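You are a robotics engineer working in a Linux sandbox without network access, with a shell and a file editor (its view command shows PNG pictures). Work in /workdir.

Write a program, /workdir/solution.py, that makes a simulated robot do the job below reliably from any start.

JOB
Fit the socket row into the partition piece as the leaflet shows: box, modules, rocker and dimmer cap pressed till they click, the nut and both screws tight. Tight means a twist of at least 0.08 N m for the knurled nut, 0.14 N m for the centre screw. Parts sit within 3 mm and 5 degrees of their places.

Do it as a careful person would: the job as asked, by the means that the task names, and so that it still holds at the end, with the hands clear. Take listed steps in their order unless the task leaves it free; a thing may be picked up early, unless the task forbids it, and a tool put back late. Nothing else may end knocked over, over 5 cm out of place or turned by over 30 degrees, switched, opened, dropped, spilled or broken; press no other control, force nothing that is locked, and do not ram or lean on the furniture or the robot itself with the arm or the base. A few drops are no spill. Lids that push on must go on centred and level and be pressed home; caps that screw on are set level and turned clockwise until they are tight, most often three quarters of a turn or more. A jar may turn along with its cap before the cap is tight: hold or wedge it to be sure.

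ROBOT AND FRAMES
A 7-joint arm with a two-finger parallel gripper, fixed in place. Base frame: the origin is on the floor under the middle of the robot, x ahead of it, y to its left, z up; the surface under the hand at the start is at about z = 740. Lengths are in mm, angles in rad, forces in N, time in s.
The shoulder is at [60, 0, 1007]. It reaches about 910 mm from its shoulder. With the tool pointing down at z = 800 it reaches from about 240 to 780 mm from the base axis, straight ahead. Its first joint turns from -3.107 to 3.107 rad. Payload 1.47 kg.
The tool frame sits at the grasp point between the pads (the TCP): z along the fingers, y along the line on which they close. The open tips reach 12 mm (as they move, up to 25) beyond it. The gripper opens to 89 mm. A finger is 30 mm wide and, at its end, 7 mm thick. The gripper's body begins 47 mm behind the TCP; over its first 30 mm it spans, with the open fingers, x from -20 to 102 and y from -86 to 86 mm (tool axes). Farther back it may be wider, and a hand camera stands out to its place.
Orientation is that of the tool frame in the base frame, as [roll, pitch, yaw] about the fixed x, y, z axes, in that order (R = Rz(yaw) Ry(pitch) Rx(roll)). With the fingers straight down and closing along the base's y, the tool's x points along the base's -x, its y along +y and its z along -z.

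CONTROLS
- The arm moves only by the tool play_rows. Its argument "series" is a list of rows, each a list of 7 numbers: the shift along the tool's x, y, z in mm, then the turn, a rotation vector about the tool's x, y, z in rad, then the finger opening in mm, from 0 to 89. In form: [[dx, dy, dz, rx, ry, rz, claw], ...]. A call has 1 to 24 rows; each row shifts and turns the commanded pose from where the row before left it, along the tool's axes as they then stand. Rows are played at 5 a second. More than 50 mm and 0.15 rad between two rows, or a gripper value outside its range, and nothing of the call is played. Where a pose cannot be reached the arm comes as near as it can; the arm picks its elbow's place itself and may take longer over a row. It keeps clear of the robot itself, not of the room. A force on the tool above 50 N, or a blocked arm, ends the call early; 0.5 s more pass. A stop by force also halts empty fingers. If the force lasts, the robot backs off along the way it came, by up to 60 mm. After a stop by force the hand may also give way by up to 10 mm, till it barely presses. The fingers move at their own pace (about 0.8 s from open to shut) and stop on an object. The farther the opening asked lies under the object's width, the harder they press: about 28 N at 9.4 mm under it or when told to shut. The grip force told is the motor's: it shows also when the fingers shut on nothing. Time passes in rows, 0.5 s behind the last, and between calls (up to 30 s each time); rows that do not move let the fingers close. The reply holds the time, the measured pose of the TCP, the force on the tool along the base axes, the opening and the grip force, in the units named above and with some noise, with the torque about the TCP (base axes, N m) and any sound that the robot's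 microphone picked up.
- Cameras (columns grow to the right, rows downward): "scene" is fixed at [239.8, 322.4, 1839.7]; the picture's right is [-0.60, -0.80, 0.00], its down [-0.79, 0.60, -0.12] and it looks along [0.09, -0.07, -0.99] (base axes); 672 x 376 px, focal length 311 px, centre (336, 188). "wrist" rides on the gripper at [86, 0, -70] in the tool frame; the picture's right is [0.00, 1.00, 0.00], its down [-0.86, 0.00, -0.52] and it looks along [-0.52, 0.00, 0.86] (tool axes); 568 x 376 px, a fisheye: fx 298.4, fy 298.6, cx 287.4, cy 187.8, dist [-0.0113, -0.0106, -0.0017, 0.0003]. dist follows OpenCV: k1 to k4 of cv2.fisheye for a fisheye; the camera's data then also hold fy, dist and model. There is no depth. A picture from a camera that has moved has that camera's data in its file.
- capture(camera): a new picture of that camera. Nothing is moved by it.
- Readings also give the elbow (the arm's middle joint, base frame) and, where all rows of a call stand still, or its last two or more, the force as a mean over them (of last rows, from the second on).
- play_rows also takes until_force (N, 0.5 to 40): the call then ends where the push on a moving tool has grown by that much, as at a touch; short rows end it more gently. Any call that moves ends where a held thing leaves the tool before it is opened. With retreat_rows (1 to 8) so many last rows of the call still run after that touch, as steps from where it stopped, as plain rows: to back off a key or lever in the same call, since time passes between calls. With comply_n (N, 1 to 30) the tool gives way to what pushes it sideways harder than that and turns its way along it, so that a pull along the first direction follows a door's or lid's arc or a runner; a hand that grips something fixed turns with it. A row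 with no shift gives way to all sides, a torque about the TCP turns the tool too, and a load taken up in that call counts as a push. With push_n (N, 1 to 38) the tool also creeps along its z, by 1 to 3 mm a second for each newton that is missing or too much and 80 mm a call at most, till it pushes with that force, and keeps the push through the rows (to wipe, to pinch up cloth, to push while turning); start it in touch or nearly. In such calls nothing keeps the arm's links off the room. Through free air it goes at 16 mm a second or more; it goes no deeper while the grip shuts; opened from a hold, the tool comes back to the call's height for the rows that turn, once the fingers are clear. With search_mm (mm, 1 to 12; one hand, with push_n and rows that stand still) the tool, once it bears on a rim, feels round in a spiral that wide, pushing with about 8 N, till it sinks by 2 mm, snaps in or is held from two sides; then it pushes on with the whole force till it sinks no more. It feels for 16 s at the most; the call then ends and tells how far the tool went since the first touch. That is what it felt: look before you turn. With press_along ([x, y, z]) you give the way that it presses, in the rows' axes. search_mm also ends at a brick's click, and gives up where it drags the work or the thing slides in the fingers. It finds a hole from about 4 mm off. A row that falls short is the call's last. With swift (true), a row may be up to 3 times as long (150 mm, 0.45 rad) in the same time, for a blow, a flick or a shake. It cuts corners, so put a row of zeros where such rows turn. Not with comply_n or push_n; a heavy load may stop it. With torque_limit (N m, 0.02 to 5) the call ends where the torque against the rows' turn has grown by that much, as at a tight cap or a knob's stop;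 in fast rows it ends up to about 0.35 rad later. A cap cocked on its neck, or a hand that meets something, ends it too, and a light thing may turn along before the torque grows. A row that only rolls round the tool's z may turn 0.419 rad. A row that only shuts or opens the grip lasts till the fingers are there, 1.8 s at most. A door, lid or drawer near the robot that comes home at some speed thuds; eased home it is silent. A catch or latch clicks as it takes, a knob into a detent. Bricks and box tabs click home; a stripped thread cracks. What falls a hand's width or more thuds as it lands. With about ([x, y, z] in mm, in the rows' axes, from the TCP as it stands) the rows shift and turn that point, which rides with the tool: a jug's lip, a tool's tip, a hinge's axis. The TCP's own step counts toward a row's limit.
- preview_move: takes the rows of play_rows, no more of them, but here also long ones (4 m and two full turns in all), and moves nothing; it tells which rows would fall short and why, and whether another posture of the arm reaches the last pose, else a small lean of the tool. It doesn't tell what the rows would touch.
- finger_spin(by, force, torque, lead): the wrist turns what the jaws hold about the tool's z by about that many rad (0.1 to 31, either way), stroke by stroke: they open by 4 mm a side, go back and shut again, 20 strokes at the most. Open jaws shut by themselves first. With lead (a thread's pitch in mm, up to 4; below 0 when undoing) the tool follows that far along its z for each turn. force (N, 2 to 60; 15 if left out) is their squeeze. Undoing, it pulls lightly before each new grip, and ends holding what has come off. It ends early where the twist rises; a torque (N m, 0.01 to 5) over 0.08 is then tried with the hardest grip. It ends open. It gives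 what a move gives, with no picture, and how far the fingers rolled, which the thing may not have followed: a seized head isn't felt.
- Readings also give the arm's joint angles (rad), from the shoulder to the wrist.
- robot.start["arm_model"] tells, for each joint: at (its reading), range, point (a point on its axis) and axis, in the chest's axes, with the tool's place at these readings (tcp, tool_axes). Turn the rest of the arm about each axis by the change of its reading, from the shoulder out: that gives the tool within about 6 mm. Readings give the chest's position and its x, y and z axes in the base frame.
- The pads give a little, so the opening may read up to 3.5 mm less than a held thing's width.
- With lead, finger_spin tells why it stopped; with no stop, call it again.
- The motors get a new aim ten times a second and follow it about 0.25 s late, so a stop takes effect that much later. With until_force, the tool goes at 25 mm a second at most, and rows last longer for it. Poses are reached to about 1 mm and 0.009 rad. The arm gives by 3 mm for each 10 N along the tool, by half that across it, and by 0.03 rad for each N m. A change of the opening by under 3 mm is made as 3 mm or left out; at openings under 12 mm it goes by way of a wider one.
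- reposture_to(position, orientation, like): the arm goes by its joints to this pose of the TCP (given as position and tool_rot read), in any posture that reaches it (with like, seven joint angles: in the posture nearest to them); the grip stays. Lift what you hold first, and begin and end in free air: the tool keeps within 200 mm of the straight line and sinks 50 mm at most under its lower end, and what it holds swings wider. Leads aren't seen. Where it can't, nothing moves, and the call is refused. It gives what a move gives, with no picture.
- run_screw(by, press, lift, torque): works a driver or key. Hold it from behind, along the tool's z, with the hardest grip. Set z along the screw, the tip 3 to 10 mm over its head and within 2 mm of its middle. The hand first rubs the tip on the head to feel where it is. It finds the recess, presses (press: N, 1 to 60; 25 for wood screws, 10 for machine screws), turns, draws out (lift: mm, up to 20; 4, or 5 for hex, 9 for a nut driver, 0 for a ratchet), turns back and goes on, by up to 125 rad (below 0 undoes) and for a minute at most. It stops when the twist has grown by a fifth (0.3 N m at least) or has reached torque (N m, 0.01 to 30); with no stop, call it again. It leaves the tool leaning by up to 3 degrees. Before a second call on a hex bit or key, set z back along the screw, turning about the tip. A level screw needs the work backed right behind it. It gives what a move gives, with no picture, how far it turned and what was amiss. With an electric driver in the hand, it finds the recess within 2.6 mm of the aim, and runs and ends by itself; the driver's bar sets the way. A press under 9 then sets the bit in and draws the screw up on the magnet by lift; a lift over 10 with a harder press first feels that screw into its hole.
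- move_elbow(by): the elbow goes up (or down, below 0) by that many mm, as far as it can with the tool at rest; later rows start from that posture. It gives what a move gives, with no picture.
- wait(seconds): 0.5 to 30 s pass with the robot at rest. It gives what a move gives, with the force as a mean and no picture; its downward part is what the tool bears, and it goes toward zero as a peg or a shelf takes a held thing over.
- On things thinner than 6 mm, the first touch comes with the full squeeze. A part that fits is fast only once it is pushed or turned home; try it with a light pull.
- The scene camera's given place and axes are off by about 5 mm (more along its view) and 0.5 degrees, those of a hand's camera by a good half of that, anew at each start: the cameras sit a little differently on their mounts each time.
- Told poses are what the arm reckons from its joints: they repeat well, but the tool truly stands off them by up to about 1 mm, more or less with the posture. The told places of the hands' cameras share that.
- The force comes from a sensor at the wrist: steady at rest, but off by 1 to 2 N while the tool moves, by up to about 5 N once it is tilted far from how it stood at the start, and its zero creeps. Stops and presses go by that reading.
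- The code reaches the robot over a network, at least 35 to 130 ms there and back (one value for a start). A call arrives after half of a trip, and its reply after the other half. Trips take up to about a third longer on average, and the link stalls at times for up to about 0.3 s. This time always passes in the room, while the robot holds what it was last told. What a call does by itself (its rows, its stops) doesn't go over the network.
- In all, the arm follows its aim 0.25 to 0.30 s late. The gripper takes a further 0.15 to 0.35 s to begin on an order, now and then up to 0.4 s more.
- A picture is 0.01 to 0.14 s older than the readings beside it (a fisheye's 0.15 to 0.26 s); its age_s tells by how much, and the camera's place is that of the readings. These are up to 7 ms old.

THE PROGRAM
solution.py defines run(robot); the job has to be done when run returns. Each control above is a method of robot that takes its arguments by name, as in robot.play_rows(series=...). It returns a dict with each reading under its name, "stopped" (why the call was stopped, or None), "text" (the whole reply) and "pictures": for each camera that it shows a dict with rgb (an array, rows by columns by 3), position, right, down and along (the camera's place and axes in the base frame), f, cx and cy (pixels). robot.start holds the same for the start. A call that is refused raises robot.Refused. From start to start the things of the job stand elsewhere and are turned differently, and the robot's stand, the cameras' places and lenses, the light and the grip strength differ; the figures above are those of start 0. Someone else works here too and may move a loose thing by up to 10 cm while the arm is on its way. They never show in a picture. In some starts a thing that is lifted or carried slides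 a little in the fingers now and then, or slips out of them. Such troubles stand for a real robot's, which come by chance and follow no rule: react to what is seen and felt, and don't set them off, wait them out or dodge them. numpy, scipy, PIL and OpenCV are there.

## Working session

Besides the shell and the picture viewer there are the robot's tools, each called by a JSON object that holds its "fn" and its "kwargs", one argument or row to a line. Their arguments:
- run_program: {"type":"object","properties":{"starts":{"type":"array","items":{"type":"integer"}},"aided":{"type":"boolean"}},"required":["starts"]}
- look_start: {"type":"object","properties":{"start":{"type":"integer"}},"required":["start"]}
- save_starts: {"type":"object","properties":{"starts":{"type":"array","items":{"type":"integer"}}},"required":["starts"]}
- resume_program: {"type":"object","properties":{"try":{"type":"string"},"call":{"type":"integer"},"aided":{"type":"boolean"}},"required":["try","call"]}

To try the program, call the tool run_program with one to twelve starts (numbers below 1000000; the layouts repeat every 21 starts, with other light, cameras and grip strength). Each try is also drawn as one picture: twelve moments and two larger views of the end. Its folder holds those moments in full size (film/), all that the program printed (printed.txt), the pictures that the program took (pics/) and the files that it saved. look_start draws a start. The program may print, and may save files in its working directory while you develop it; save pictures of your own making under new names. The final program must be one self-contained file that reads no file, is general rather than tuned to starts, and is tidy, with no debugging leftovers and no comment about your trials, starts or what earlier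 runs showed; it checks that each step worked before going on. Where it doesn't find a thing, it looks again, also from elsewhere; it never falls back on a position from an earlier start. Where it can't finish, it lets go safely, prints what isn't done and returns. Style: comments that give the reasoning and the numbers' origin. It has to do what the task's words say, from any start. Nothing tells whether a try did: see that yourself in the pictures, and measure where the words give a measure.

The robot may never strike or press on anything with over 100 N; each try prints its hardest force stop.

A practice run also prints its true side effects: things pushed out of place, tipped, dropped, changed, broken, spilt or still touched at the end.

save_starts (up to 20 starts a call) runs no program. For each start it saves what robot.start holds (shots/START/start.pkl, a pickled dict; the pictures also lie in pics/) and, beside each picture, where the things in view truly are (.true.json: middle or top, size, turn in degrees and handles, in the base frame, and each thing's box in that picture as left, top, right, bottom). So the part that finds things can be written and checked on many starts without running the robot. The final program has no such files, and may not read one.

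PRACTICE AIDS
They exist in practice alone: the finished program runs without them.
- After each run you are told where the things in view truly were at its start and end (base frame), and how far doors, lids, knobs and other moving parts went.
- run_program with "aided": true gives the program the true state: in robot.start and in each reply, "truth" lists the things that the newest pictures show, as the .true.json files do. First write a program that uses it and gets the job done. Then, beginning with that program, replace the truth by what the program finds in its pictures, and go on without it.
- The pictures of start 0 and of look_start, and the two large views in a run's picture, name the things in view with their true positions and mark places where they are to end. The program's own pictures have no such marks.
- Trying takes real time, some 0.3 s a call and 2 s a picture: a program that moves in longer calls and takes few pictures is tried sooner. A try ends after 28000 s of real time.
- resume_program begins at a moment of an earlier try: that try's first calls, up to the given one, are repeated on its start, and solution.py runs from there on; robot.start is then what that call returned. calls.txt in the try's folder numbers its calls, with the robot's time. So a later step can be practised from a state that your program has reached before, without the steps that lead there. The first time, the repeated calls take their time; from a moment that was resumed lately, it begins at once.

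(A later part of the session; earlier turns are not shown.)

```bash
cd /workdir && cat src/e_bench.py
```

```text
# ---------------------------------------------------------------- the bench

SCREWS = ("first screw", "second screw")
PARTS = ("box", "frame", "dimmer module", "data module", "power module", "switch module",
         "socket cover", "data cover", "dimmer cover", "rocker", "cap", "nut")
SURE = 0.35       # in close pictures a lost part's true pose has a merit of 0.15 to 0.6, a false one seldom over 0.2
# A camera that looks straight down, the top of its picture toward a level pose's +x.
LOOKING_DOWN = flat(0, 0, 0, -np.pi / 2) @ DOWN


def kind_of(name):
    return "screw" if name in SCREWS else name


def shape_of(name):
    return SHAPES[kind_of(name)]


class Bench:
    """Knows where the things are, and moves and looks without hitting them."""

    def __init__(self, robot):
        self.robot, self.arm = robot, Arm(robot)
        self.chain = self.arm.chain
        self.mount = np.eye(4)
        self.camera = inv(self.arm.pose) @ View(robot.start["pictures"]["wrist"]).told
        self.level = 740.                    # the task's figure, until the partition is touched
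        self.at = {}                         # name: pose, of all that is known and not in the hand
        self.last = {}                       # where things were last that have to be looked for
        self.fitted, self.outline = set(), None
        self.held, self.in_hand = None, None  # the name of what is in the hand, and its pose from the tool
        self.grip, self.gripped = None, 0.   # how it was taken, and the opening then

    def solids(self, *but):
        found = [T @ shape_of(name).solids for name, T in self.at.items() if name not in but]
        return np.concatenate(found) if found else np.zeros((0, 4, 4))

    def stands(self, T):
        """Whether a pose is level on the bench."""
        return T[2, 2] > np.cos(2 * DEG) and T[2, 3] < self.level + 3

    def carried(self, T):
        return T @ self.in_hand @ shape_of(self.held).solids if self.held else np.zeros((0, 4, 4))

    def links(self, q):
        """The forearm and the wrist, which are about 100 mm thick."""
        _, points, _ = self.chain.forward(q)
        return np.array([beam(points[3], points[4], 50), beam(points[4], points[6], 45)])

    def room(self, q, solids):
        """How far the arm, the hand and its load are from everything at these joints."""
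        T = self.chain.forward(q)[0]
        moving = np.concatenate([T @ hand(self.arm.width), self.carried(T), self.links(q)])
        return min(clearance(moving, solids), lowest(moving) - self.level)

    def aloft(self, q):
        """Joints for the tool pulled in and up, over everything, with the same bearing and roll."""
        bearing = self.chain.polar(self.chain.forward(q)[0])[1]
        x, y = self.chain.shoulder[:2] + 400 * np.array([np.cos(bearing), np.sin(bearing)])
        high = self.chain.solve(flat(x, y, self.level + 380 + 130 * (self.held == "driver"), bearing) @ DOWN)
        return np.r_[high[:6], q[6]]

    def ways(self, goal):
        """The ways by the joints that leave room enough: the direct one, then ever higher ones."""
        start, solids = self.arm.joints, self.solids()
        wanted = min(25, 0.8 * self.room(start, solids), 0.8 * self.room(goal, solids))
        higher = ([self.chain.solve(raised(self.chain.forward(q)[0], rise), q) for q in (start, goal)] for rise in (40, 80, 160))
        for stops in ([], *higher, [self.aloft(goal)], [self.aloft(start)]):
            way = [start, *(q for q in stops if q is not None), goal]
            if all(self.room(a + (b - a) * share, solids) >= wanted for a, b in zip(way, way[1:])
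                   for share in np.linspace(0, 1, 3 + int(np.abs(b - a).max() / 0.1))):
                yield way[1:-1]

    def carry(self, way):
        """The robot's own moves are so fast that a part which slips is thrown. Rows of 25 mm
        follow the same way at 125 mm a second, so that it just drops."""
        poses = [self.arm.aim]
        for a, b in zip(way, way[1:]):
            for share in np.linspace(0, 1, 2 + int(np.abs(b - a).max() / 0.005))[1:]:
                T = self.chain.forward(a + (b - a) * share)[0]
                step = inv(poses[-1]) @ T
                if norm(step[:3, 3]) > 22 or norm(turn_of(step)) > 0.12 or share == 1:
                    poses.append(T)
        if self.arm.play(poses[1:]):
            raise Trouble("the arm was stopped on its way")

    def travel(self, T):
        """Go to a pose in free air."""
        arm, goal = self.arm, self.chain.solve(T)
        if goal is None:
            raise Trouble("a pose is out of reach")
        for skip in (0, 0, 1, 3):
            stops = next(islice(self.ways(goal), skip, None), [self.aloft(arm.joints), self.aloft(goal)])
            with suppress(Refusal):
                if self.held:
                    self.carry([arm.joints, *stops, goal])
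                else:
                    for q in stops:
                        arm.swing(self.chain.forward(q)[0], q)
                return arm.swing(T, goal)
            # From an odd posture the joints may find no way; rows bring the tool upright first.
            arm.lift(40)
            arm.line(self.chain.forward(self.aloft(arm.joints))[0], step=25)
        raise Trouble("the arm finds no way")

    def snap(self):
        """A wrist picture. It may be 0.26 s old and the arm 0.3 s late, so stand first. The
        camera is placed from the tool, against which its own told place wanders by a mm."""
        self.arm.play([], still=1)
        reply = self.robot.capture(camera="wrist")
        view = View(reply["pictures"]["wrist"], self.arm.pose, self.arm.width, self.camera).mounted(self.mount)
        keep(view, self.held, reply.get("truth"))
        return view

    def look(self, point, height, heading=0.):
        """A picture of a point from that far above, or None. Where the arm cannot bring the
        camera straight over it, the camera leans."""
        frame, solids = flat(*point[:2], self.level, self.chain.polar(pose(point))[1] + heading), self.solids()
        for lean in np.array([0, 10, -10, 20, -20, 30, -30, 40, -40]) * DEG:
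            T = frame @ pose((-height * np.tan(lean), 0, height), (0, -lean, 0)) @ LOOKING_DOWN @ inv(self.camera)
            q = self.chain.solve(T)
            if q is not None and self.room(q, solids) > 20:
                with suppress(Trouble):
                    self.travel(T)
                    view = self.snap()
                    return view.meter(self.at["partition"]) if "partition" in self.at else view
        return None

    def look_at(self, points, height):
        return [view for view in (self.look(point, height) for point in points) if view]

    def look_over(self, frame, xs, ys, height):
        """Pictures of a grid of points, taken to and fro."""
        return self.look_at(apply(frame, [(x, y, 0) for row, y in enumerate(ys) for x in xs[::(-1) ** row]]), height)

    def blockers(self, view, *but):
        return np.concatenate([self.solids(*but), self.carried(view.tool)])

    def shows(self, view, name):
        """Whether enough of a thing is in sight to measure it; a screw has to show whole."""
        points = np.vstack(ScrewFit.PARTS) if name in SCREWS else shape_of(name).edges[:, :3]
        return view.sees(apply(self.at[name], points), self.solids(name)).mean() > (0.95 if name in SCREWS else 0.4)

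    def refit(self, name, view, spread=LYING, reach=8.):
        """Correct a thing's place from a picture. False if it is not where it was."""
        shape, blockers = shape_of(name), self.blockers(view, name)
        fit = ScrewFit(self.at[name], view) if name in SCREWS else Fit(shape, self.at[name], [view], spread, reach, blockers)
        if fit.good():
            self.at[name] = fit.pose if name in SCREWS else squared(shape, fit, [view], blockers)
        return fit.good()

    def calibrate(self):
        """The told camera pose is off by some mm. Pictures of the partition from four rolls of
        the wrist show by how much, but for the height, which a light touch gives."""
        arm, views, centre = self.arm, [], self.at["partition"]
        bearing = self.chain.polar(centre)[1]
        for roll in (-130, -45, 45, 130):
            self.travel(flat(*centre[:2, 3], self.level + 195, bearing + roll * DEG) @ DOWN)
            views.append(self.snap().meter(centre))
        spread = np.array([15, 15, 5, 0.003, 0.003, 0.1])
        fit = Fit(SHAPES["partition"], centre, views, spread, 14., mount=(np.eye(4), MOUNT))
        over = flat(*fit.pose[:2, 3], self.level + BOARD + tip(20), yaw_of(fit.pose)) @ flat(0, -55, 0, np.pi / 2) @ DOWN
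        self.travel(raised(over, 60))
        arm.grip(20)
        arm.line(raised(over, 12), until_force=3)
        if not arm.line(raised(over, -12), step=1.5, until_force=3):
            raise Trouble("the partition was not felt where it was seen")
        self.level = arm.pose[2, 3] - tip(20) - BOARD
        arm.lift(60)
        arm.grip(89)
        spread[2] = 0.05
        fit = Fit(SHAPES["partition"], flat(*fit.pose[:2, 3], self.level, yaw_of(fit.pose)), views, spread, 6.,
                  mount=(fit.mount, MOUNT))
        if not fit.good(0.7):
            raise Trouble("the partition does not fit its pictures")
        self.mount, self.at["partition"] = fit.mount, flat(*fit.pose[:2, 3], self.level, yaw_of(fit.pose))
        say("mount", self.mount[:3, 3], turn_of(self.mount) / DEG, self.level, fit.share, turn_of(fit.pose) / DEG)
        return views

    def find_partition(self):
        """From 560 mm up the fisheye takes in all that the arm can reach in one direction."""
        self.arm.lift(max(0, self.level + 380 - self.arm.pose[2, 3]))
        for bearing in np.array([0, 40, -40, 80, -80]) * DEG:
            frame = flat(*self.chain.shoulder[:2], self.level, bearing) @ pose((480, 0, 0))
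            view = self.look(frame[:3, 3], 560)
            if view:
                survey = Survey([view], frame, (400, 620), 3.)
                view.meter(next(survey.matches(SHAPES["partition"]))[1])
                T = survey.find("partition", least=0.4)
                if T is not None:
                    # Its x runs to the right as the leaflet is read, from the robot's side.
                    away = (T[:3, 3] - self.chain.shoulder) @ T[:3, 1] > 0
                    self.at["partition"] = flat(*T[:2, 3], self.level, yaw_of(T) + np.pi * (not away))
                    return
        raise Trouble("the partition is not found")

    def spot(self, name, survey, least=0.1):
        """Search a survey for a thing, with all that is known left out of it. Gives whether it is there."""
        self.at.pop(name, None)
        survey.cover(self.solids())
        if name not in SCREWS:
            T = survey.find(name, self.solids(), least)
            if T is not None:
                self.at[name] = T
            return T is not None
        # From afar a screw is a speck. A close look shows whether it is one, and how it lies.
        near = (T for T in survey.brass_spots() if self.chain.polar(T)[0] < 860)
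        for T, _ in zip(near, range(4)):
            for heading in (0, 50 * DEG, -50 * DEG):
                view = self.look(T[:3, 3], 215, heading)
                if view and view.sees(raised(T, 3)[None, :3, 3], self.solids())[0]:
                    fit = ScrewFit(T, view)
                    if fit.good():
                        self.at[name] = fit.pose
                        return True
                    break
        return False

    def spot_driver(self, survey):
        """Search a survey for the driver as it stands in its block. If it is not there, both stay as they were known."""
        known = {name: self.at.pop(name) for name in ("driver", "tool block") if name in self.at}
        found = self.spot("tool block", survey)
        self.at.update({"driver": self.at["tool block"]} if found else known)
        return found

    def survey_bench(self, shift=0., height=400.):
        """Twelve pictures cover the bench as far as the arm reaches; from 400 mm up the fingers
        stay over the leaflet and the driver."""
        return self.look_over(self.at["partition"] @ pose((shift, shift, 0)), (-380, -140, 100, 320), (-150, 20, 190), height)

    @property
    def whole(self):
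        """The middle and the half sizes of the bench, as far as it is searched."""
        return self.at["partition"] @ pose((-20, 50, 0)), (500, 330)

    def explore(self):
        """Find the tall things first, so that the camera can then be calibrated lower down."""
        self.find_partition()
        views = []
        for shift, height in ((0, 400), (-50, 440), (50, 440)):
            views += self.survey_bench(shift, height)
            behind = Survey(views, self.at["partition"] @ pose((0, 230, 0)), (450, 150))
            if self.spot("leaflet", behind) and self.spot_driver(Survey(views, *self.whole)):
                break
        else:
            raise Trouble("the leaflet or the driver is not found")
        views += self.calibrate()
        survey = Survey([view.mounted(self.mount) for view in views], *self.whole)
        self.spot_driver(survey)
        for name in PARTS:
            self.spot(name, survey)
        for name in ("hand driver", "strip"):
            self.spot(name, survey, 0.3)
        for name in SCREWS:
            self.spot(name, survey)
        for name in (*PARTS, *SCREWS):
            if name not in self.at:
                # It may be hidden by another part, and is looked for again when its turn comes.
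                with suppress(Trouble):
                    self.find_again(name)
        self.outline = cv2.convexHull(np.float32([T[:2, 3] for T in self.at.values()]))
        for name, T in self.at.items(): R = inv(self.at['partition']) @ T; say('at', name, R[:3, 3], round(yaw_of(R) / DEG))

    def lose(self, name):
        self.last[name] = self.at.pop(name)

    def account_for(self, name):
        """Find what has been lost sight of, so that nothing unknown lies in the way."""
        for other in set(self.last) - {name}:
            with suppress(Trouble):
                self.find_again(other)
        if name not in self.at:
            self.find_again(name)

    def check_round(self, name, view):
        """Correct a thing's place from a picture, and see whether the parts round it still lie
        as they did; someone may have moved one. Gives whether all is as known."""
        for other in set(PARTS) & set(self.at) - self.fitted - {name}:
            T, shape = self.at[other], shape_of(other)
            blockers = self.solids(other)
            if norm((T - self.at[name])[:2, 3]) < 200 and view.sees(apply(T, shape.edges[:, :3]), blockers).mean() > 0.8:
                fit = Fit(shape, T, [view], LYING, 4., blockers)
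                if fit.count >= 20 and not fit.good(0.3):
                    say('moved?', other, fit.share)
                    self.lose(other)
        if not self.refit(name, view):
            self.lose(name)
        return not self.last

    def on_bench(self, T, margin=10.):
        """What lies between the things that were found at first is bench."""
        return self.outline is None or cv2.pointPolygonTest(self.outline, tuple(T[:2, 3]), True) > -margin

    def sightings(self, name, views, frame, half):
        """Look for a lost part in these pictures, then closely at the likeliest places. Gives the merit and pose found at each."""
        shape = shape_of(name)
        search = Search(shape, self.level, [(shape_of(other), T) for other, T in self.at.items()],
                        self.solids(*set(self.at) - self.fitted - {"partition"}))
        for place in islice((T for T in search.places(views, frame, half) if self.on_bench(T, 110)), 4):
            # Pictures from three sides give the height.
            self.at[name], middle = place, shape.middle(place)
            close = self.look_at(middle + 65 * np.array([(1, 0, 0), (-0.5, 0.87, 0), (-0.5, -0.87, 0)]), middle[2] - self.level + 230)
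            del self.at[name]
            fit = search.best(close + views, place)
            say('close', middle, 'merit %.2f' % fit.merit, 'share %.2f' % fit.share, shape.middle(fit.pose), 'tilt %.0f' % (np.arccos(fit.pose[2, 2]) / DEG))
            yield fit.merit, self.settled(name, fit.pose, close or views)
            if fit.merit > SURE:
                return

    def settled(self, name, T, views):
        """A part that is about upright on the bench stands on it. The nut is alike from both sides."""
        shape = shape_of(name)
        if name == "nut" and T[2, 2] < 0:
            T = T @ pose((0, 0, shape.height), (np.pi, 0, 0))
        middle = shape.middle(T)
        if T[2, 2] > np.cos(6 * DEG) and middle[2] < self.level + shape.height / 2 + 2.5 and name != "driver":
            return Fit(shape, flat(*middle[:2], self.level, yaw_of(T)), views, LYING, 3., self.solids()).pose
        return raised(T, max(0, self.level - lowest(T @ shape.solids)))

    def areas(self, last):
        """Pictures, middle and half sizes of ever wider searches, each with the merit that ends the search."""
        if last is not None:
            frame = flat(*last[:2, 3], self.level, yaw_of(self.at["partition"]))
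            yield self.look_over(frame, (-70, 70), (-70, 70), 330) + self.look_over(frame, [0], [0], 330), frame, (240, 240), 0.22
        yield self.survey_bench(30, 400), *self.whole, 0.15
        yield self.survey_bench(-40, 330), *self.whole, 0.1

    def find_again(self, name):
        """Look round where a thing was last, then over the whole bench, from new places each time."""
        self.arm.grip(89)
        found, last = [(0, None)], self.last.pop(name, None)
        # If the driver still stands somewhere, lower looks would knock it over.
        if name == "driver" and self.spot_driver(Survey(self.survey_bench(), *self.whole)):
            return
        for views, frame, half, enough in self.areas(last):
            if name in SCREWS:
                if self.spot(name, Survey(views, frame, half)):
                    return
            elif views:
                found += self.sightings(name, views, frame, half)
                merit, T = max(found, key=lambda sighting: sighting[0])
                if merit > enough:
                    self.at[name] = T
                    return
        raise Trouble(f"the {name} is not found")
```

```bash
cd /workdir && cat src/f_hand.py; cat src/z_run.py
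```

```text
# ---------------------------------------------------------------- planning grips

class Grip:
    """A way to hold a part: the tool in the part's frame, and the width between the pads. Pads that
    come with a skew need more room, span, until they have turned the part square. The hand comes and
    goes along out. fits: the part can be fitted so. cost counts against a grip that serves less well."""

    def __init__(self, tool, width, span, cost, out=UP, skew=0., fits=False):
        self.tool, self.width, self.span, self.cost = tool, width, span, cost
        self.out, self.skew, self.fits = out, skew, fits

    def backed(self, by):
        return pose(by * self.out) @ self.tool


def from_above(headings, width, low, fits=True, x=0., tilt=0., skew=0., span=None, cost=0.):
    """Grips on an upright part, by the camera's heading in its frame and by how high over its foot
    the fingertips end. A lean about the closing line keeps the pads flat on the part and brings
    the wrist nearer; then the pads' low corner is set on the middle."""
    span, grips = span or width / np.cos(skew * DEG) + 30 * np.tan(abs(skew * DEG)), []
    for heading, lean, slide in product(headings, (0, 12, 24, 36, 48, -12, -24), (0, 8, -8)):
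        angle, plain = (tilt + lean) * DEG, fits and not (lean or slide or skew)
        ends = pose((slide + 22 * np.sin(angle), 0, low + 15 * abs(np.sin(angle))), (0, -angle, 0))
        tool = flat(x, 0, 0, (heading + skew) * DEG) @ ends @ DOWN @ pose((0, 0, -tip(width)))
        extra = 10 * (not plain) + 10 * abs(lean * DEG) + abs(slide) / 4 + 20 * (span / width - 1)
        grips.append(Grip(tool, width, span, cost + extra, skew=skew * DEG, fits=plain))
    return grips


# Headings: the fingers close across the row, along it, on any side, or all round.
ACROSS, ALONG, SIDES, ROUND = (0, 180), (90, 270), (0, 90, 180, 270), range(0, 360, 15)


def square(width, low, across_fits=True, cost=0.):
    return [grip for headings, skew in product((ACROSS, ALONG), (0, -15, 15, -30, 30))
            for grip in from_above(headings, width, low, headings == ALONG or across_fits, skew=skew, cost=cost)]


# The more of a part is between the pads the better it holds, so flat parts are gripped down
# to the bench. A cover that lies on the frame leaves room only for a higher grip.
DEEP = 0.4
HIGH_GRIP = {"socket cover": 7, "data cover": 7, "rocker": 7, "dimmer cover": 3}
MODULES = [name for name in SHAPES if "module" in name]
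GRIPS = {
    # The box hangs level from its middle divider; outside it the fingers would meet the board.
    "box": from_above(ALONG, 2, 20),
    # A module's block offers the pads only 5 mm, so it is rather carried by its plate. Across
    # the row the fingers would land on the box's pins when they hold the block.
    **dict.fromkeys(MODULES, from_above(ACROSS, 70, 13) + square(BLOCK, PLATE + 1.5, False, 12)),
    "frame": from_above(ACROSS, 81, 0.8) + from_above(ALONG, 24, DEEP, False),
    **{name: square(COVER, DEEP) + square(COVER, low, cost=12) for name, low in HIGH_GRIP.items()},
    "nut": from_above(ROUND, 21, DEEP), "cap": from_above(ROUND, 36, 4),
    # The head goes in the pads' corner, so that the shank stands clear of the fingers' side.
    # The tilt keeps the box on the hand's back off the frame when the screw is stood up.
    "screw": from_above([0], HEAD, 0, x=13.5, tilt=-5)
    + [grip for heading in ROUND for grip in from_above([heading], HEAD, 1, False, -3, span=HEAD + 8 * abs(np.sin(heading * DEG)))],
    # The driver often stands too far out for an upright hand. From the side the camera also sees its pad.
    "driver": [grip for tilt in (-30, -35, -40) for grip in from_above(ALONG, 42, 172, tilt=tilt)]}
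GRIPS["dimmer module"] = GRIPS["dimmer module"] + from_above(SIDES, BUSH, BLOCK_TOP + 1.5, False, cost=5)


def faces(headings, width, length, low, high, span=None):
    """Pairs of opposite faces: the frame between them with its y across, their distance, and their size."""
    return [(flat(0, 0, (low + high) / 2, heading * DEG), width, span or width, length, high - low) for heading in headings]


# By these a part can be pinched however it lies.
FACES = {
    "box": faces(ALONG, 2, 60, 3, RIM - 3) + faces(ACROSS, 67, 60, 0, RIM, 73)
    + [(pose((0, 0, RIM / 2), (side * np.pi / 2, 0, 0)), RIM, RIM, 40, 73) for side in (-1, 1)],
    "frame": faces(ALONG, 24, 46, 0, LEDGE) + faces(ACROSS, 81, 60, 0, FRAME_TOP),
    **dict.fromkeys(MODULES, faces(SIDES, 70, 70, PLATE - 1.5, PLATE) + faces(SIDES, BLOCK, BLOCK, PLATE, PLATE + 6)
                    + faces(ACROSS, 38, 38, 0, PLATE - 4) + faces(ALONG, 38, 38, 0, PLATE - 4, BLOCK)),
    **{name: faces(SIDES, COVER, COVER, 0, SHAPES[name].height) for name in HIGH_GRIP},
    "nut": faces(ROUND, 21, 2, 0, 9), "cap": faces(ROUND, 36, 2, 0, 20), "screw": [], "driver": faces(SIDES, 42, 30, 140, 200)}


def rests(shape):
    """The ways to put a part on the bench, each with its roll from upright in degrees. Let go with
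    a small roll it falls upright; else it lands on a side from which the next grip rights it."""
    headings = ROUND if shape.round else SIDES if shape.length == shape.width else ACROSS
    turned = [(0, np.eye(4))] + [(roll, pose(turn=(roll * DEG, 0, 0)) @ flat(0, 0, 0, heading * DEG))
                                 for roll, heading in product((20, 35, 50, 65, 80, 90, 100, 120, 150, 180), headings)]
    return np.array([roll for roll, _ in turned]), np.array([raised(T, -lowest(T @ shape.solids)) for _, T in turned])


def possible(rest, tool, width):
    """Which of these rests leave the hand over the bench. Leaning by more than 63 degrees it would bring the wrist down on it."""
    T = rest @ tool
    solids = T[:, None] @ hand(width)
    return ((solids[..., 2, 3] - np.abs(solids[..., 2, :3]).sum(-1)).min(1) > -1) & (T[:, 2, 2] < -0.45)


def pinches(name, at):
    """Grips from every side on a part that lies so, given over the bench. They cost the more, the
    farther from upright the part would have to be put down, and the less of it the pads cover."""
    rolls, rest = rests(shape_of(name))
    for (frame, width, span, length, height), lean in product(FACES[kind_of(name)], range(0, 360, 10)):
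        axes = frame @ pose(turn=(0, lean * DEG, 0)) @ DOWN
        steep = -(at @ axes)[2, 2]
        if steep < 0.45:
            continue
        face = apply(frame, np.mgrid[-1:1:21j, 0:1, -1:1:9j].reshape(3, -1).T * (length / 2, 0, height / 2))
        for slide in (0, 8, -8, 16, -16):
            middle = axes @ pose((slide, 0, -tip(width)))
            deepest = min(16, (lowest(at @ middle @ hand(width)) - 0.5) / steep)
            for depth in deepest - np.r_[0:17:2, 22, 30]:
                tool = middle @ pose((0, 0, depth))
                # A pad is 28 mm wide and long, and begins 3 mm from the fingertip.
                x, _, z = apply(inv(tool), face).T
                within = 14 - np.maximum(np.abs(x), np.abs(z - tip(width) + 17))
                if within.max() > 2:
                    roll = rolls[possible(rest, tool, width)].min(initial=200)
                    lever = norm(face[within > 0].mean(0) - frame[:3, 3])
                    yield Grip(tool, width, span, 20 + roll / 3 + 20 / within.max() + lever / 4 + 3 * (1 - steep), -tool[:3, 2])


HOVER = 90.       # the tool looks from this far over a grip; the fingertips then clear the partition
NEAR = 40.        # and from this far it comes straight at the part


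class Planner(Bench):
    """Finds ways to get at a part. It moves nothing."""

    def reachable(self, T, *rises):
        q = self.chain.solve(T)
        return q is not None and all(self.chain.solve(raised(T, rise), q) is not None for rise in rises)

    def elbow_room(self, T, solids):
        """Whether the arm reaches a pose, can rise from it, and touches nothing there."""
        if not self.reachable(T, HOVER):
            return False
        links = self.links(self.chain.solve(T))
        return min(clearance(links, solids), lowest(links) - self.level) > 0

    def play_left(self, T, opening, width, solids, out=UP):
        """The least gap round the hand while it comes at a grip and shuts."""
        moving = np.concatenate([T @ pose((0, 0, tip(width) - tip(opening))) @ fingers(opening), T @ hand_body(opening)])
        way = [0 * out, 8 * out, 20 * out, NEAR * out, NEAR * out + 25 * UP]
        return clearance(np.concatenate([pose(back) @ moving for back in way]), solids, 6.)

    def in_opening(self, name):
        shaft = self.at["partition"] @ block(SLOT[0], SLOT[1], 0, BOARD)[None]
        return clearance(self.at[name] @ shape_of(name).solids, shaft) < 0

    def grips(self, name, at):
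        """The grips with room for the hand on a part that lies so, the cheapest first, each with its opening."""
        solids, own = self.solids(name), at @ shape_of(name).solids
        grips = GRIPS[kind_of(name)] if upright(at) else []
        if not self.stands(at):
            grips = grips + list(pinches(name, raised(at, -self.level)))
        options = [(grip.cost, order, grip, None) for order, grip in enumerate(grips)]
        heapq.heapify(options)
        while options:
            cost, order, grip, opening = heapq.heappop(options)
            if opening:
                yield grip, opening
                continue
            T, out = at @ grip.tool, at[:3, :3] @ grip.out
            if lowest(T @ hand(grip.width)) < self.level - 1 or clearance(T @ fingers(grip.width), solids, 1.) < 0.5:
                continue
            # The play is shared between the part's side of the fingers and the other.
            gap, opening = max((min(self.play_left(T, opening, grip.width, solids, out), (opening - grip.span) / 2 - 1.5,
                                    6 if grip.out is UP else self.play_left(T, opening, grip.width, own, out) - 1.5), opening)
                               for opening in {min(89, grip.span + 2 * margin) for margin in (8, 5, 3)})
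            if gap > 0.5 and self.elbow_room(T, solids) and self.reachable(at @ grip.backed(NEAR), HOVER - NEAR):
                heapq.heappush(options, (cost + 4 / gap + 0.1 * abs(self.chain.solve(T)[6]), order, grip, opening))

    def way_out(self, name, grip):
        """The tool's poses that take a part up to over the board, or None. A part that reaches
        under the board is first slid clear; one in the opening is turned square to it."""
        W, T, solids, tool = self.at["partition"], raised(self.at[name], 2), self.solids(name), grip.tool
        moving = np.concatenate([shape_of(name).solids, tool @ hand(grip.width)])
        board, (x, y) = W @ SHAPES["partition"].solids, (inv(W) @ T)[:2, 3]
        turn = wrap(yaw_of(inv(W) @ T), np.pi / 2) * (not shape_of(name).round and name not in SCREWS)
        centred = [W @ flat(to, 0, 0, -turn) @ pose((-x, -y, 0)) @ inv(W) @ T
                   for to in (np.clip(x, -80, 80), x) if self.in_opening(name)]
        aside = [W @ pose((far * np.cos(a), far * np.sin(a), 0)) @ inv(W) @ T
                 for far in (4, 8, 14, 22, 35, 50, 70) for a in np.arange(8) * np.pi / 4]
        least = min(1, clearance(T @ moving, solids)) - 0.1

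        def slides(ends):
            for end in ends:
                way = [between(T, end, share) for share in np.linspace(0, 1, 2 + int(norm((end - T)[:3, 3]) / 4))]
                if clearance(np.concatenate([P @ moving for P in way]), solids) > least and self.reachable(end @ tool, HOVER):
                    yield way

        # A part that leans on the board has no gap to it to begin with, and one that hangs
        # in the opening is guided by it as far as the hand gives.
        give = 3 if lowest(T @ shape_of(name).solids) > self.level + 7 else 0.3
        for wanted in (2.5, 0.3, min(0.3, clearance(T @ moving, board) - give)):
            for way in slides([T, *centred, *aside]):
                if clearance(np.concatenate([raised(way[-1], rise) @ moving for rise in range(0, 64, 8)]), board) > wanted:
                    return [P @ tool for P in way]
        for way in slides(centred):
            way += self.thread(way[-1], moving, solids)
            if way[-1][2, 3] > self.level + BOARD and self.reachable(way[-1] @ tool, 20):
                return [P @ tool for P in way]
        return None

    def thread(self, T, moving, solids):
        """A module's plate is wider than the opening, so it has to come out tipped about the
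        row. Of the ways over a lattice of rise, side step and tip, the widest is taken."""
        axis = self.at["partition"] @ pose((0, 0, PLATE))
        queue, seen = [(-2., 0, 0, (0, 0, 0), [])], {(0, 0, 0)}
        while queue:
            tightness, _, _, here, way = heapq.heappop(queue)
            if here[0] * 3 > BOARD + 25:
                return way
            for step in ((1, 0, 0), (0, 1, 0), (0, -1, 0), (0, 0, 1), (0, 0, -1)):
                rise, side, tipped = there = tuple(np.add(here, step))
                if there not in seen and abs(side) <= 6 and abs(tipped) <= 10:
                    seen.add(there)
                    P = axis @ pose((0, 1.5 * side, 3 * rise), (5 * tipped * DEG, 0, 0)) @ inv(axis) @ T
                    gap = min(clearance(P @ moving, solids, 2.), lowest(P @ moving) - self.level + 1)
                    if gap > 0.3:
                        heapq.heappush(queue, (max(tightness, -gap), -rise, len(way), there, way + [P]))
        return []

    def plan_grip(self, name, failed=()):
        """The cheapest grip from which the part can be taken out and its opening, or None.
        Grips like those that have failed are tried last."""
        def tried(plan):
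            return sum(norm(turn_of(inv(tool) @ plan[0].tool)) < 0.3 and norm((tool - plan[0].tool)[:3, 3]) < 3 for tool in failed) > 1

        plans = sorted(islice(self.grips(name, self.at[name]), 12), key=tried)
        return next((plan for plan in plans if self.way_out(name, plan[0])), None)

    def plan_rake(self, name):
        """Where shut fingers come down behind a part that has no room round it, and by what
        they push it to where it has. They lean over the part so as to reach under the board;
        where even so they cannot get behind it, they come down on top and drag it."""
        T, solids = self.at[name], self.solids(name)
        own = T @ shape_of(name).solids
        least = min(1, clearance(own, solids)) - 0.1
        strokes = []
        for length, heading in product((45, 70, 100), range(0, 360, 30)):
            ahead = flat(*own[:, :2, 3].mean(0), self.level, yaw_of(self.at["partition"]) + heading * DEG)
            push = length * ahead[:3, 0]
            if clearance(np.concatenate([pose(push * share) @ own for share in np.linspace(0, 1, 6)]), solids) > least \
                    and self.on_bench(pose(push) @ T) and next(self.grips(name, pose(0.8 * push) @ T), None):
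                strokes.append((ahead, push))
        for short, aside, (ahead, push) in product((0, 4, 8, 12, 16), (0, 6, -6, 11, -11), strokes):
            tool = self.behind(own, solids, ahead @ pose((0, aside, 0)), push, short)
            if tool is not None:
                return tool, push
        raise Trouble(f"there is no room to grip the {name}")

    def behind(self, own, solids, ahead, push, short):
        """The pose of shut fingers, so far short of a part's back, that leaves the most room for a push."""
        best, widest, shut = None, 1., hand(0)
        for lean, side in product((0, 12, 24, 30, 35, 40), (90, -90)):
            tool = ahead @ pose(turn=(0, lean * DEG, 0)) @ flat(0, 0, 0, side * DEG) @ DOWN @ pose((0, 0, -tip(0)))
            tool = raised(tool, self.level + 1.5 - lowest(tool @ shut))
            while clearance(tool @ shut, own, 3.) < 2:
                tool = pose(-ahead[:3, 0]) @ tool
            tool = pose(short * ahead[:3, 0]) @ tool
            stroke = [tool @ pose((0, 0, -back)) for back in range(0, 120, 10)] + [pose(push * share) @ tool for share in (0.5, 1)]
            gap = clearance(np.concatenate([P @ shut for P in stroke]), solids, 4.)
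            if gap > widest and all(self.reachable(P) for P in (tool, *stroke[-3:])):
                best, widest = tool, gap
        return best

    def free_spot(self, taken=None):
        """A pose for the held part, as near upright as the grip allows, where it is easy to grip
        again and away from a spot that is taken; or None."""
        name, solids, shape, width = self.held, self.solids(), shape_of(self.held), self.arm.width
        places = [self.at["partition"] @ pose((x, y, 0)) for x in range(-360, 361, 20) for y in range(-170, 171, 20)
                  if abs(x) > 170 or abs(y) > 75]
        places = [place for place in places if taken is None or norm((place - taken)[:2, 3]) > 70]
        places = sorted(filter(self.on_bench, places), key=lambda place: abs(self.chain.polar(place)[0] - 420))
        sites = [place @ flat(0, 0, 0, yaw * DEG) for place, yaw in product(places, range(0, 360, 45))]
        tool, (rolls, rest) = inv(self.in_hand), rests(shape)
        good = possible(rest, tool, self.gripped) | (rolls == 0) * self.grip.fits
        for roll in np.unique(rolls[good]):
            # Of rests with the same roll the one is taken where the hand stands steepest.
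            lying = min(rest[good & (rolls == roll)], key=lambda T: (T @ tool)[2, 2])
            fallen = flat(0, 0, 0, yaw_of(lying))
            ground = np.concatenate([lying @ shape.solids, fallen @ shape.solids])
            gaps = np.digitize([clearance(site @ ground, solids, 26.) for site in sites], (6, 14, 25))
            for index in np.argsort(-gaps, kind="stable")[:np.count_nonzero(gaps)]:
                at = sites[index] @ lying
                if self.play_left(at @ tool, width + 16, width, solids, at[:3, :3] @ self.grip.out) > 5 \
                        and self.elbow_room(at @ tool, solids) and abs(self.chain.solve(at @ tool)[6]) < 2.5 \
                        and self.easy_to_fit(name, sites[index] @ fallen, solids):
                    return at
        return None

    def easy_to_fit(self, name, at, solids):
        return any(self.play_left(at @ grip.tool, min(89, grip.width + 16), grip.width, solids) > 5 and self.reachable(at @ grip.tool, HOVER)
                   for grip in GRIPS[kind_of(name)] if grip.fits)


def run(robot):
    job = Job(robot)
    steps = job.steps()
    for index, (_, *step) in enumerate(steps):
        trouble = job.attempt(*step)
        if trouble:
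            print(f"Stopped: {trouble}. Not done: {', '.join(what for what, *_ in steps[index:])}.")
            return
    print("The socket row is fitted.")
```

```bash
cd /workdir && cat src/g_take.py; cat dev/trace.py dev/aid.py dev/rec.sh
```

```text
# ---------------------------------------------------------------- taking and putting

class Hand(Planner):

    def take(self, name):
        """Pick a part up. Gives whether it can be fitted from this grip."""
        arm, failed = self.arm, []
        if self.held:
            self.set_down()
        for _ in range(12):
            self.account_for(name)
            plan = self.plan_grip(name, failed)
            if plan is None:
                self.rake(name)
                continue
            grip, opening = plan
            say('grip', name, 'heading', yaw_of(grip.tool) / DEG, 'lean', lean_of(self.at[name] @ grip.tool) / DEG, 'opening', opening, 'tool', grip.tool[:3, 3], grip.width, grip.fits, 'cost', grip.cost)
            hover = raised(self.at[name] @ grip.backed(NEAR), HOVER - NEAR)
            planned = self.at[name] @ grip.tool
            arm.grip(89)
            self.travel(hover)
            view = self.snap()
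            if not self.shows(view, name):
                view = self.look(self.at[name][:3, 3], 215) or view
                self.travel(hover)
            if not self.check_round(name, view):
                continue
            T, way = self.at[name] @ grip.tool, self.way_out(name, grip)
            if not way or norm((T - planned)[:2, 3]) > 4 or norm(turn_of(inv(T) @ planned)) > 0.06 + 0.1 * (name in SCREWS):
                continue
            if not self.grasp(name, grip, opening):
                failed.append(grip.tool)
                arm.line(self.at[name] @ grip.backed(NEAR), step=15)
                arm.line(hover)
                if not self.stands(self.at[name]):
                    self.lose(name)
                continue
            if len(way) > 2 and arm.play(way, until_force=12):
                raise Trouble(f"the {name} is caught")
            arm.lift(max(35, T[2, 3] + HOVER - arm.aim[2, 3]), step=25)
            if norm(turn_of(inv(arm.aim) @ T)) > 0.2:
                arm.line(pose(arm.aim[:3, 3], turn_of(T)))
            return self.still_held(self.snap()) and grip.fits
        raise Trouble(f"the {name} could not be picked up")

    def grasp(self, name, grip, opening):
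        """Come at a part and shut the fingers. Gives whether they hold it."""
        arm, at, T = self.arm, self.at[name], self.at[name] @ grip.tool
        arm.grip(opening)
        arm.line(raised(at @ grip.backed(NEAR), HOVER - NEAR - 15))
        # Fingers that are to end on the bench beside a screw feel for it, which also tells its height.
        feel = name in SCREWS
        if grip.out is UP or not arm.line(at @ grip.backed(NEAR), step=6, until_force=6):
            arm.line(raised(T, 4 * feel), step=6, until_force=6)
        if feel and arm.pose[2, 3] < T[2, 3] + 5.5:
            arm.line(raised(T, -1.8), step=2, still=1)
            T = raised(T, np.clip(arm.pose[2, 3] - T[2, 3], -2, 2))
        if arm.pose[2, 3] > T[2, 3] + (1.5 if grip.out is UP else 3):
            return False
        arm.grip(0)
        # The pads give, so the opening reads up to 3.5 mm less than the width.
        if not max(0.5, grip.width - 4.5) < arm.width < grip.span + 2.5:
            say('bad width', arm.width)
            arm.grip(opening)
            return False
        # The pads centre and square the part; along them it stays as it lay.
        off = inv(arm.pose) @ T
        self.in_hand = pose(off[:3, 3] * (1, 0, 1), turn_of(off) * (0, 1, 0)) @ inv(grip.tool) @ flat(0, 0, 0, grip.skew)
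        self.held, self.grip, self.gripped = name, grip, arm.width
        if name == "driver" and self.stands(at):
            # The block is loose, so the driver goes back to where it has just stood.
            stood = arm.pose @ self.in_hand
            self.at["tool block"] = flat(*stood[:2, 3], self.level, yaw_of(stood))
        del self.at[name]
        return True

    def rake(self, name):
        arm, (T, push) = self.arm, self.plan_rake(name)
        say('rake', name, push, lean_of(T) / DEG)
        back = pose((0, 0, -110))
        self.travel(T @ back)
        arm.grip(0)
        landed = arm.line(T @ pose((0, 0, -20)), step=5, until_force=4) or arm.line(T, step=2, until_force=3)
        if arm.aim[2, 3] - T[2, 3] < shape_of(name).height + 2:
            arm.lift(-2 * bool(landed))
            arm.shift(push, step=3, until_force=10)
            self.at[name] = pose((arm.aim - T)[:3, 3] * (1, 1, 0)) @ self.at[name]
        arm.line(arm.aim @ back, step=15)
        self.lose(name)

    def still_held(self, view):
        """Measure how the part sits in the fingers."""
        if self.empty():
            raise Trouble(f"the {self.held} slipped out of the fingers")
        if self.held in SCREWS:
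            return True
        shape, pads = shape_of(self.held), view.tool @ pose((0, 0, 18))
        fit = Fit(shape, view.tool @ self.in_hand, [view], GRIPPED, 4., about=pads)
        # It may have slid down, or have been pushed along the pads just before they shut; box
        # and frame may have been caught by their next crosspiece.
        shifts = [pose((0, 0, slid)) for slid in (2, 6, 10, 14)] + [pose((along, 0, 0)) for along in (-8, 8, -16, 16)]
        guesses = [(shift @ self.in_hand, 0) for shift in shifts]
        guesses += [(self.in_hand @ pose((x, 0, 0)), 0.9) for x in (-PITCH, PITCH) if self.held in ("box", "frame")]
        for guess, least in guesses:
            if not fit.good(0.85):
                other = Fit(shape, view.tool @ guess, [view], SLID, 6., about=pads)
                fit = other if other.share > max(least, fit.share + 0.08) else fit
        if fit.good(0.5):
            self.in_hand = inv(view.tool) @ fit.pose
            say('in hand', self.in_hand[:3, 3], turn_of(self.in_hand @ DOWN) / DEG)
        # A part that hangs far from how it was to be gripped is no longer fitted from this grip.
        off = self.in_hand @ self.grip.tool
        return fit.good(0.5) and abs(off[0, 3]) < 9 and lean_of(off) < (20 if self.held == "driver" else 8) * DEG

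    def empty(self):
        """A screw that was gripped askew may turn in the fingers and get thinner."""
        return self.arm.slipped or self.arm.width < (3 if self.held in SCREWS else max(0.5, self.gripped - 12))

    def recover(self):
        """After a trouble: get clear, and get the hand free without dropping anything."""
        arm = self.arm
        arm.resync()
        if self.held and self.empty():
            arm.grip(0)
            if arm.width > 1:
                # The part still hangs by some narrower bit of it, so it is lowered till it rests.
                arm.lift(self.level + tip(0) - arm.pose[2, 3], step=5, until_force=3)
            name = self.held
            self.let_go()
            self.lose(name)
        elif not self.held and arm.opening == 0 and arm.width > 1:
            arm.grip(arm.width + 10)
        arm.slipped = False
        arm.lift(np.clip(self.level + 200 - arm.pose[2, 3], 0, 80), step=15)
        if self.held:
            self.set_down()

    def let_go(self, margin=5.):
        self.at[self.held], self.held = self.arm.pose @ self.in_hand, None
        self.arm.grip(max(self.arm.width + 3 + 2 * margin, 16))

    def set_down(self):
        """Put the held part on a free spot. If it lands too high, something may lie there; if it
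        does so on a second spot too, it hangs otherwise than was thought."""
        name, arm = self.held, self.arm
        if name == "driver":
            return self.put_driver_back()
        spot = self.free_spot()
        if spot is None:
            raise Trouble(f"there is no free place for the {name}")
        even = self.touch_down(spot)
        other = None if even else self.free_spot(spot)
        if other is not None:
            arm.lift(HOVER)
            spot, even = other, self.touch_down(other)
        self.let_go(5 if self.grip.out is UP else 8)
        self.withdraw(spot)
        self.at[name] = flat(*self.at[name][:2, 3], self.level, yaw_of(self.at[name]))
        if not (even and self.stands(spot)):
            self.lose(name)

    def touch_down(self, spot):
        """Lower the held part onto a spot. Gives whether it lands at the right height."""
        arm = self.arm
        self.travel(raised(spot @ inv(self.in_hand), HOVER))
        self.still_held(self.snap())
        T = spot @ inv(self.in_hand)
        if not arm.line(raised(T, 12), step=5, until_force=4):
            arm.line(raised(T, -4), step=2, until_force=3)
        say('set down', arm.pose[2, 3] - T[2, 3], 'roll', np.arccos(spot[2, 2]) / DEG, 'lean', lean_of(T) / DEG)
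        return arm.pose[2, 3] < T[2, 3] + 6

    def withdraw(self, at):
        """Take the open hand from a part that has been put down so."""
        self.arm.shift(NEAR * at[:3, :3] @ self.grip.out, step=20 if self.grip.out is UP else 8)
        self.arm.lift(HOVER - NEAR)

    def put_driver_back(self):
        """Turned as it stood, if the arm reaches that from this grip."""
        arm, solids = self.arm, self.solids()
        homes = [self.at["tool block"] @ flat(0, 0, 0, turn * DEG) for turn in (0, 180, 90, -90, 45, -45, 135, -135)]
        home = next((home for home in homes if self.elbow_room(home @ inv(self.in_hand), solids)
                     and self.play_left(home @ inv(self.in_hand), 60, 42, solids) > 0), homes[0])
        self.travel(raised(home @ inv(self.in_hand), HOVER))
        self.still_held(self.snap())
        T = home @ inv(self.in_hand)
        for aside in [(0, 0)] + [(r * np.cos(a), r * np.sin(a)) for r in (3, 6) for a in np.arange(2 * r) * np.pi / r]:
            aim = pose((*aside, 0)) @ T
            arm.line(raised(aim, 72), until_force=4)
            arm.line(raised(aim, -3), step=4, until_force=4)
            say('driver down', arm.pose[2, 3] - T[2, 3])
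            if arm.pose[2, 3] - T[2, 3] < 10:
                self.let_go(8)
                self.at["driver"] = home
                self.withdraw(home)
                return
            arm.line(raised(aim, 72), step=10)
        raise Trouble("the driver does not go into its block")

    def fetch(self, name):
        """Get a part into the hand the way it is fitted, by way of a free spot if need be. One
        that lies upside down takes two moves to be righted."""
        for _ in range(6):
            if self.take(name):
                return
            self.set_down()
        raise Trouble(f"the {name} cannot be gripped the way it is fitted")
import pickle as _pk, re as _re, os as _os
np.set_printoptions(precision=2, suppress=True, linewidth=200)
_LOG = open('trace.txt', 'w') if _os.path.basename(_os.getcwd()) not in ('dev', 'workdir', 'src') else open(_os.devnull, 'w')
_N = [0]
_VIEWS = []
_DRAW = [True]
def say(*a):
    print(*a, file=_LOG, flush=True)
def _short(t):
    t=t.replace('the force on the tool changed by as much as was asked; the commanded pose now lies on the row\'s line, as far along as the tool got','FORCE')
    return _re.sub(r'mean force: \[.*?\]','',t)[:400]
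def trace(arm, control, arguments):
    _N[0] += 1
    r = arm.reply
    extra = [l for l in r['text'].split('\n') if not _re.match(r'(time_s|position|tool_rot|contact_force|moment|width|grasp_force|joint|elbow|chest)', l)]
    opt = {k: v for k, v in arguments.items() if k not in ('series','position','like','orientation')}
    say('  #%d' % _N[0], control if control != 'play_rows' else 'rows%d' % len(arguments['series']), opt or '', 't', r['time_s'], r['position'], 'F', r['contact_force'], 'w', r['width'], r['grasp_force'], 'j3 %.2f' % r['joint angles'][2], _short(' | '.join(extra)))
_FITS = [0]
def trace_fit(fit, shape, views, seen):
    if not _DRAW[0] or len(views) > 1 or __import__("sys")._getframe(2).f_code.co_name in ("check_round","squared"): return
    _FITS[0] += 1
    v = views[0]; shown, pixels, normal, found = seen[0]
    im = cv2.resize(v.data['rgb'][..., ::-1], None, fx=2, fy=2, interpolation=cv2.INTER_CUBIC)
    P = v.project(apply(fit.pose, shape.edges[shown, :3]))
    for q, p, n, f in zip(P, pixels, normal, found):
        ok = f > 4 and abs((q - p) @ n) < 0.8
        cv2.circle(im, tuple(int(k) for k in (q + .5) * 2), 1, (0, 255, 0) if ok else (255, 0, 255), -1)
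    name = [k for k, s in SHAPES.items() if s is shape or s.tumbled is shape]
    cv2.imwrite('fit%03d_%s.jpg' % (_FITS[0], name[0].replace(' ', '_') if name else 'x'), im)
    say('   fit', _FITS[0], name, fit.pose[:3, 3], turn_of(fit.pose) / DEG, 'share %.2f n %d str %.2f' % (fit.share, fit.count, fit.strength))
def keep(view, tag, truth=None):
    _N[0] += 1
    _VIEWS.append(dict(pic=view.data, tool=view.tool, opening=getattr(view, 'opening', 0), camera=view.camera, tag=tag, call=_N[0], truth=truth))
    say('  #%d' % _N[0], 'capture', len(_VIEWS) - 1, tag)
def dump(**more):
    _pk.dump(dict(views=_VIEWS, **more), open('views.pkl', 'wb'))
NAMES={'cavity box':'box','four-way frame':'frame','switch rocker':'rocker','knurled nut':'nut','dimmer cap':'cap','electric cross screwdriver':'driver','socket row leaflet':'leaflet','tool block':'tool block'}
def aided_world(b):
    import sys,pickle,glob
    T0={t['name']:t['centre'] for t in b.robot.start['truth']}
    def miss(i):
        L={t['name']:t['centre'] for t in pickle.load(open('/workdir/dev/truth.pkl','rb'))[i]}
        return np.median([norm(np.array(L[n])-T0[n]) for n in T0 if n in L])
    layout=min(range(20),key=miss); say('layout',layout)
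    f=[x for x in glob.glob('/workdir/runs/0*_start%d/log.pkl'%layout) if x.split('/')[3][:3] in('009','010','011')][0]
    L=pickle.load(open(f,'rb')); x=pickle.load(open('/workdir/dev/part.pkl','rb'))[layout]
    b.at['partition']=flat(x[0],x[1],740,x[3]/100); S=[]
    for e in L['log']:
        for t in e['truth']:
            n=NAMES.get(t['name'],t['name'])
            if n=='centre screw':
                if not any(np.allclose(t['centre'],u['centre'],atol=3) for u in S): S.append(t)
            elif n in SHAPES:
                b.at[n]=flat(*t['centre'][:2],740,t['yaw']*DEG)
                if n=='leaflet': b.at[n]=b.at[n]@pose((0,-96,0))
    for n in('driver','tool block'): b.at[n]=b.at['partition']@pose((-440,100,0))
    for i,t in enumerate(S): b.at['screw %d'%(i+1)]=flat(*t['centre'][:2],740,t['yaw']*DEG+np.pi)@pose((4.5,0,0))
def save(b,tag):
    d={k:v for k,v in b.__dict__.items() if k not in('robot','arm','chain','grip','rng')}
    _pk.dump((d,b.chain.__dict__,b.arm.aim,b.arm.opening,_N[0]),open('state_%s.pkl'%tag.replace(' ','_'),'wb')); say('== saved',tag,'at call',_N[0])
def restore(cls,robot,run,tag):
    import glob
    d,ch,aim,opening,n=_pk.load(open(glob.glob('/workdir/runs/%s*/state_%s.pkl'%(run,tag.replace(' ','_')))[0],'rb'))
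    b=cls.__new__(cls); b.__dict__.update(d); b.robot=robot; b.chain=Chain.__new__(Chain); b.chain.__dict__.update(ch)
    a=b.arm=Arm.__new__(Arm); a.robot,a.chain,a.reply,a.heard,a.aim,a.opening,a.slipped=robot,b.chain,robot.start,'',aim,opening,False; _N[0]=n
    return b
#!/bin/bash
# rec.sh run [pattern]: recovery lines
for f in /workdir/runs/$1*/trace.txt; do echo "== $(basename $(dirname $f))"; grep -a -E "^(INJECT|FOUND|TROUBLE [^i]|TROUBLE in r|FAILED|dropped in|set down|bad width|rake|moved|grip .*False cost [2-9][0-9]$2)" $f | sed -E 's/([0-9]\.[0-9])[0-9]+( |$|,|\])/\1\2/g; s/array//g; s/ +/ /g; s/heading .* lean/lean/; s/opening.*\]//; s/[()]//g; s/\.0([],])/\1/g' | uniq | cut -c1-130; done
```

```bash
cd /workdir && grep -a -E "driver down" runs/053_start74/trace.txt | head -60 | awk '{printf "%.0f ", $3}'; echo; for s in 67 68 69 70 71 72 73 75 76 77 78; do echo -n "$s: "; grep -a "driver down" runs/053_start$s/trace.txt | awk '{printf "%.1f ", $3}'; echo; done; for f in runs/049_start*/trace.txt runs/045_start*/trace.txt; do echo -n "$f: "; grep -a "driver down" $f | awk '{printf "%.1f ", $3}'; echo; done; grep -a -h "bit touch" runs/053*/trace.txt | cut -c1-120
```

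```text
61 61 61 61 61 61 61 61 61 61 61 61 61 61 60 61 60 60 60 0 58 59 64 64 64 58 35 64 64 64 64 64 64 64 64 54 55 65 65 63 64 64 64 59 -0 56 59 -0 
67: 0.3 
68: -0.3 -0.4 
69: 52.4 -0.2 
70: 0.6 
71: 0.6 
72: -0.2 
73: 0.2 
75: 0.6 
76: 53.7 53.9 57.8 63.7 57.6 -0.3 
77: -0.2 
78: 6.1 
runs/049_start54/trace.txt: 
runs/049_start55/trace.txt: 
runs/049_start56/trace.txt: 0.3 64.3 64.2 64.4 64.4 0.1 
runs/049_start57/trace.txt: 0.1 0.5 
runs/049_start58/trace.txt: 0.2 
runs/049_start59/trace.txt: 0.1 
runs/049_start60/trace.txt: 0.1 
runs/049_start61/trace.txt: 0.1 
runs/049_start63/trace.txt: 
runs/049_start64/trace.txt: 0.3 
runs/049_start65/trace.txt: 0.3 
runs/049_start66/trace.txt: 54.6 54.6 54.9 54.7 53.6 0.7 
runs/045_start42/trace.txt: -0.0 -0.1 
runs/045_start43/trace.txt: 
runs/045_start44/trace.txt: 0.1 
runs/045_start45/trace.txt: 
runs/045_start46/trace.txt: 0.8 
runs/045_start47/trace.txt: 0.5 
runs/045_start48/trace.txt: 53.1 0.1 
runs/045_start49/trace.txt: 
runs/045_start50/trace.txt: 
runs/045_start51/trace.txt: -0.0 
runs/045_start52/trace.txt: -0.0 63.7 64.6 64.3 58.9 0.4 
runs/045_start53/trace.txt: 0.3 
bit touch (0, 0) [-34.23   0.32  79.34] -1.5
bit touch (0, 0) [-107.36   -0.9    78.97] -1.8999999999999773
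bit touch (0, 0) [-35.99   0.01  78.95] -1.8999999999999773
bit touch (0, 0) [-104.81    0.61   78.11] -2.800000000000068
bit touch (0, 0) [-35.51  -0.22  77.75] -2.8999999999999773
bit touch (0, 0) [-106.21    0.21   78.75] -1.7000000000000455
bit touch (0, 0) [-35.28  -1.16  79.17] -1.7000000000000455
bit touch (0, 0) [-106.36   -1.59   79.34] -1.6000000000000227
bit touch (0, 0) [-35.18  -0.53  79.62] -1.6000000000000227
bit touch (0, 0) [-106.37   -0.24   79.71] -1.2000000000000455
bit touch (0, 0) [-35.53  -0.69  79.08] -2.0
bit touch (0, 0) [-106.15   -0.95   79.16] -1.8000000000000682
bit touch (0, 0) [-35.18  -0.12  78.15] -2.699999999999932
bit touch (0, 0) [-105.98   -0.48   79.1 ] -1.6999999999999318
bit touch (0, 0) [-36.4   -0.21  78.06] -2.800000000000068
bit touch (0, 0) [-105.12    0.05   77.93] -3.0000000000001137
bit touch (0, 0) [-36.12  -0.09  79.25] -1.5
bit touch (0, 0) [-105.53    0.19   78.48] -2.400000000000091
bit touch (0, 0) [-36.34  -0.45  77.93] -2.6000000000000227
bit touch (0, 0) [-105.68    0.59   79.08] -1.5
bit touch (0, 0) [-35.35  -0.63  78.02] -2.7000000000000455
bit touch (0, 0) [-106.51   -0.64   78.8 ] -1.8000000000000682
bit touch (0, 0) [-36.02   0.1   78.99] -1.6000000000000227
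bit touch (0, 0) [-104.9     0.01   79.25] -1.7999999999999545
```

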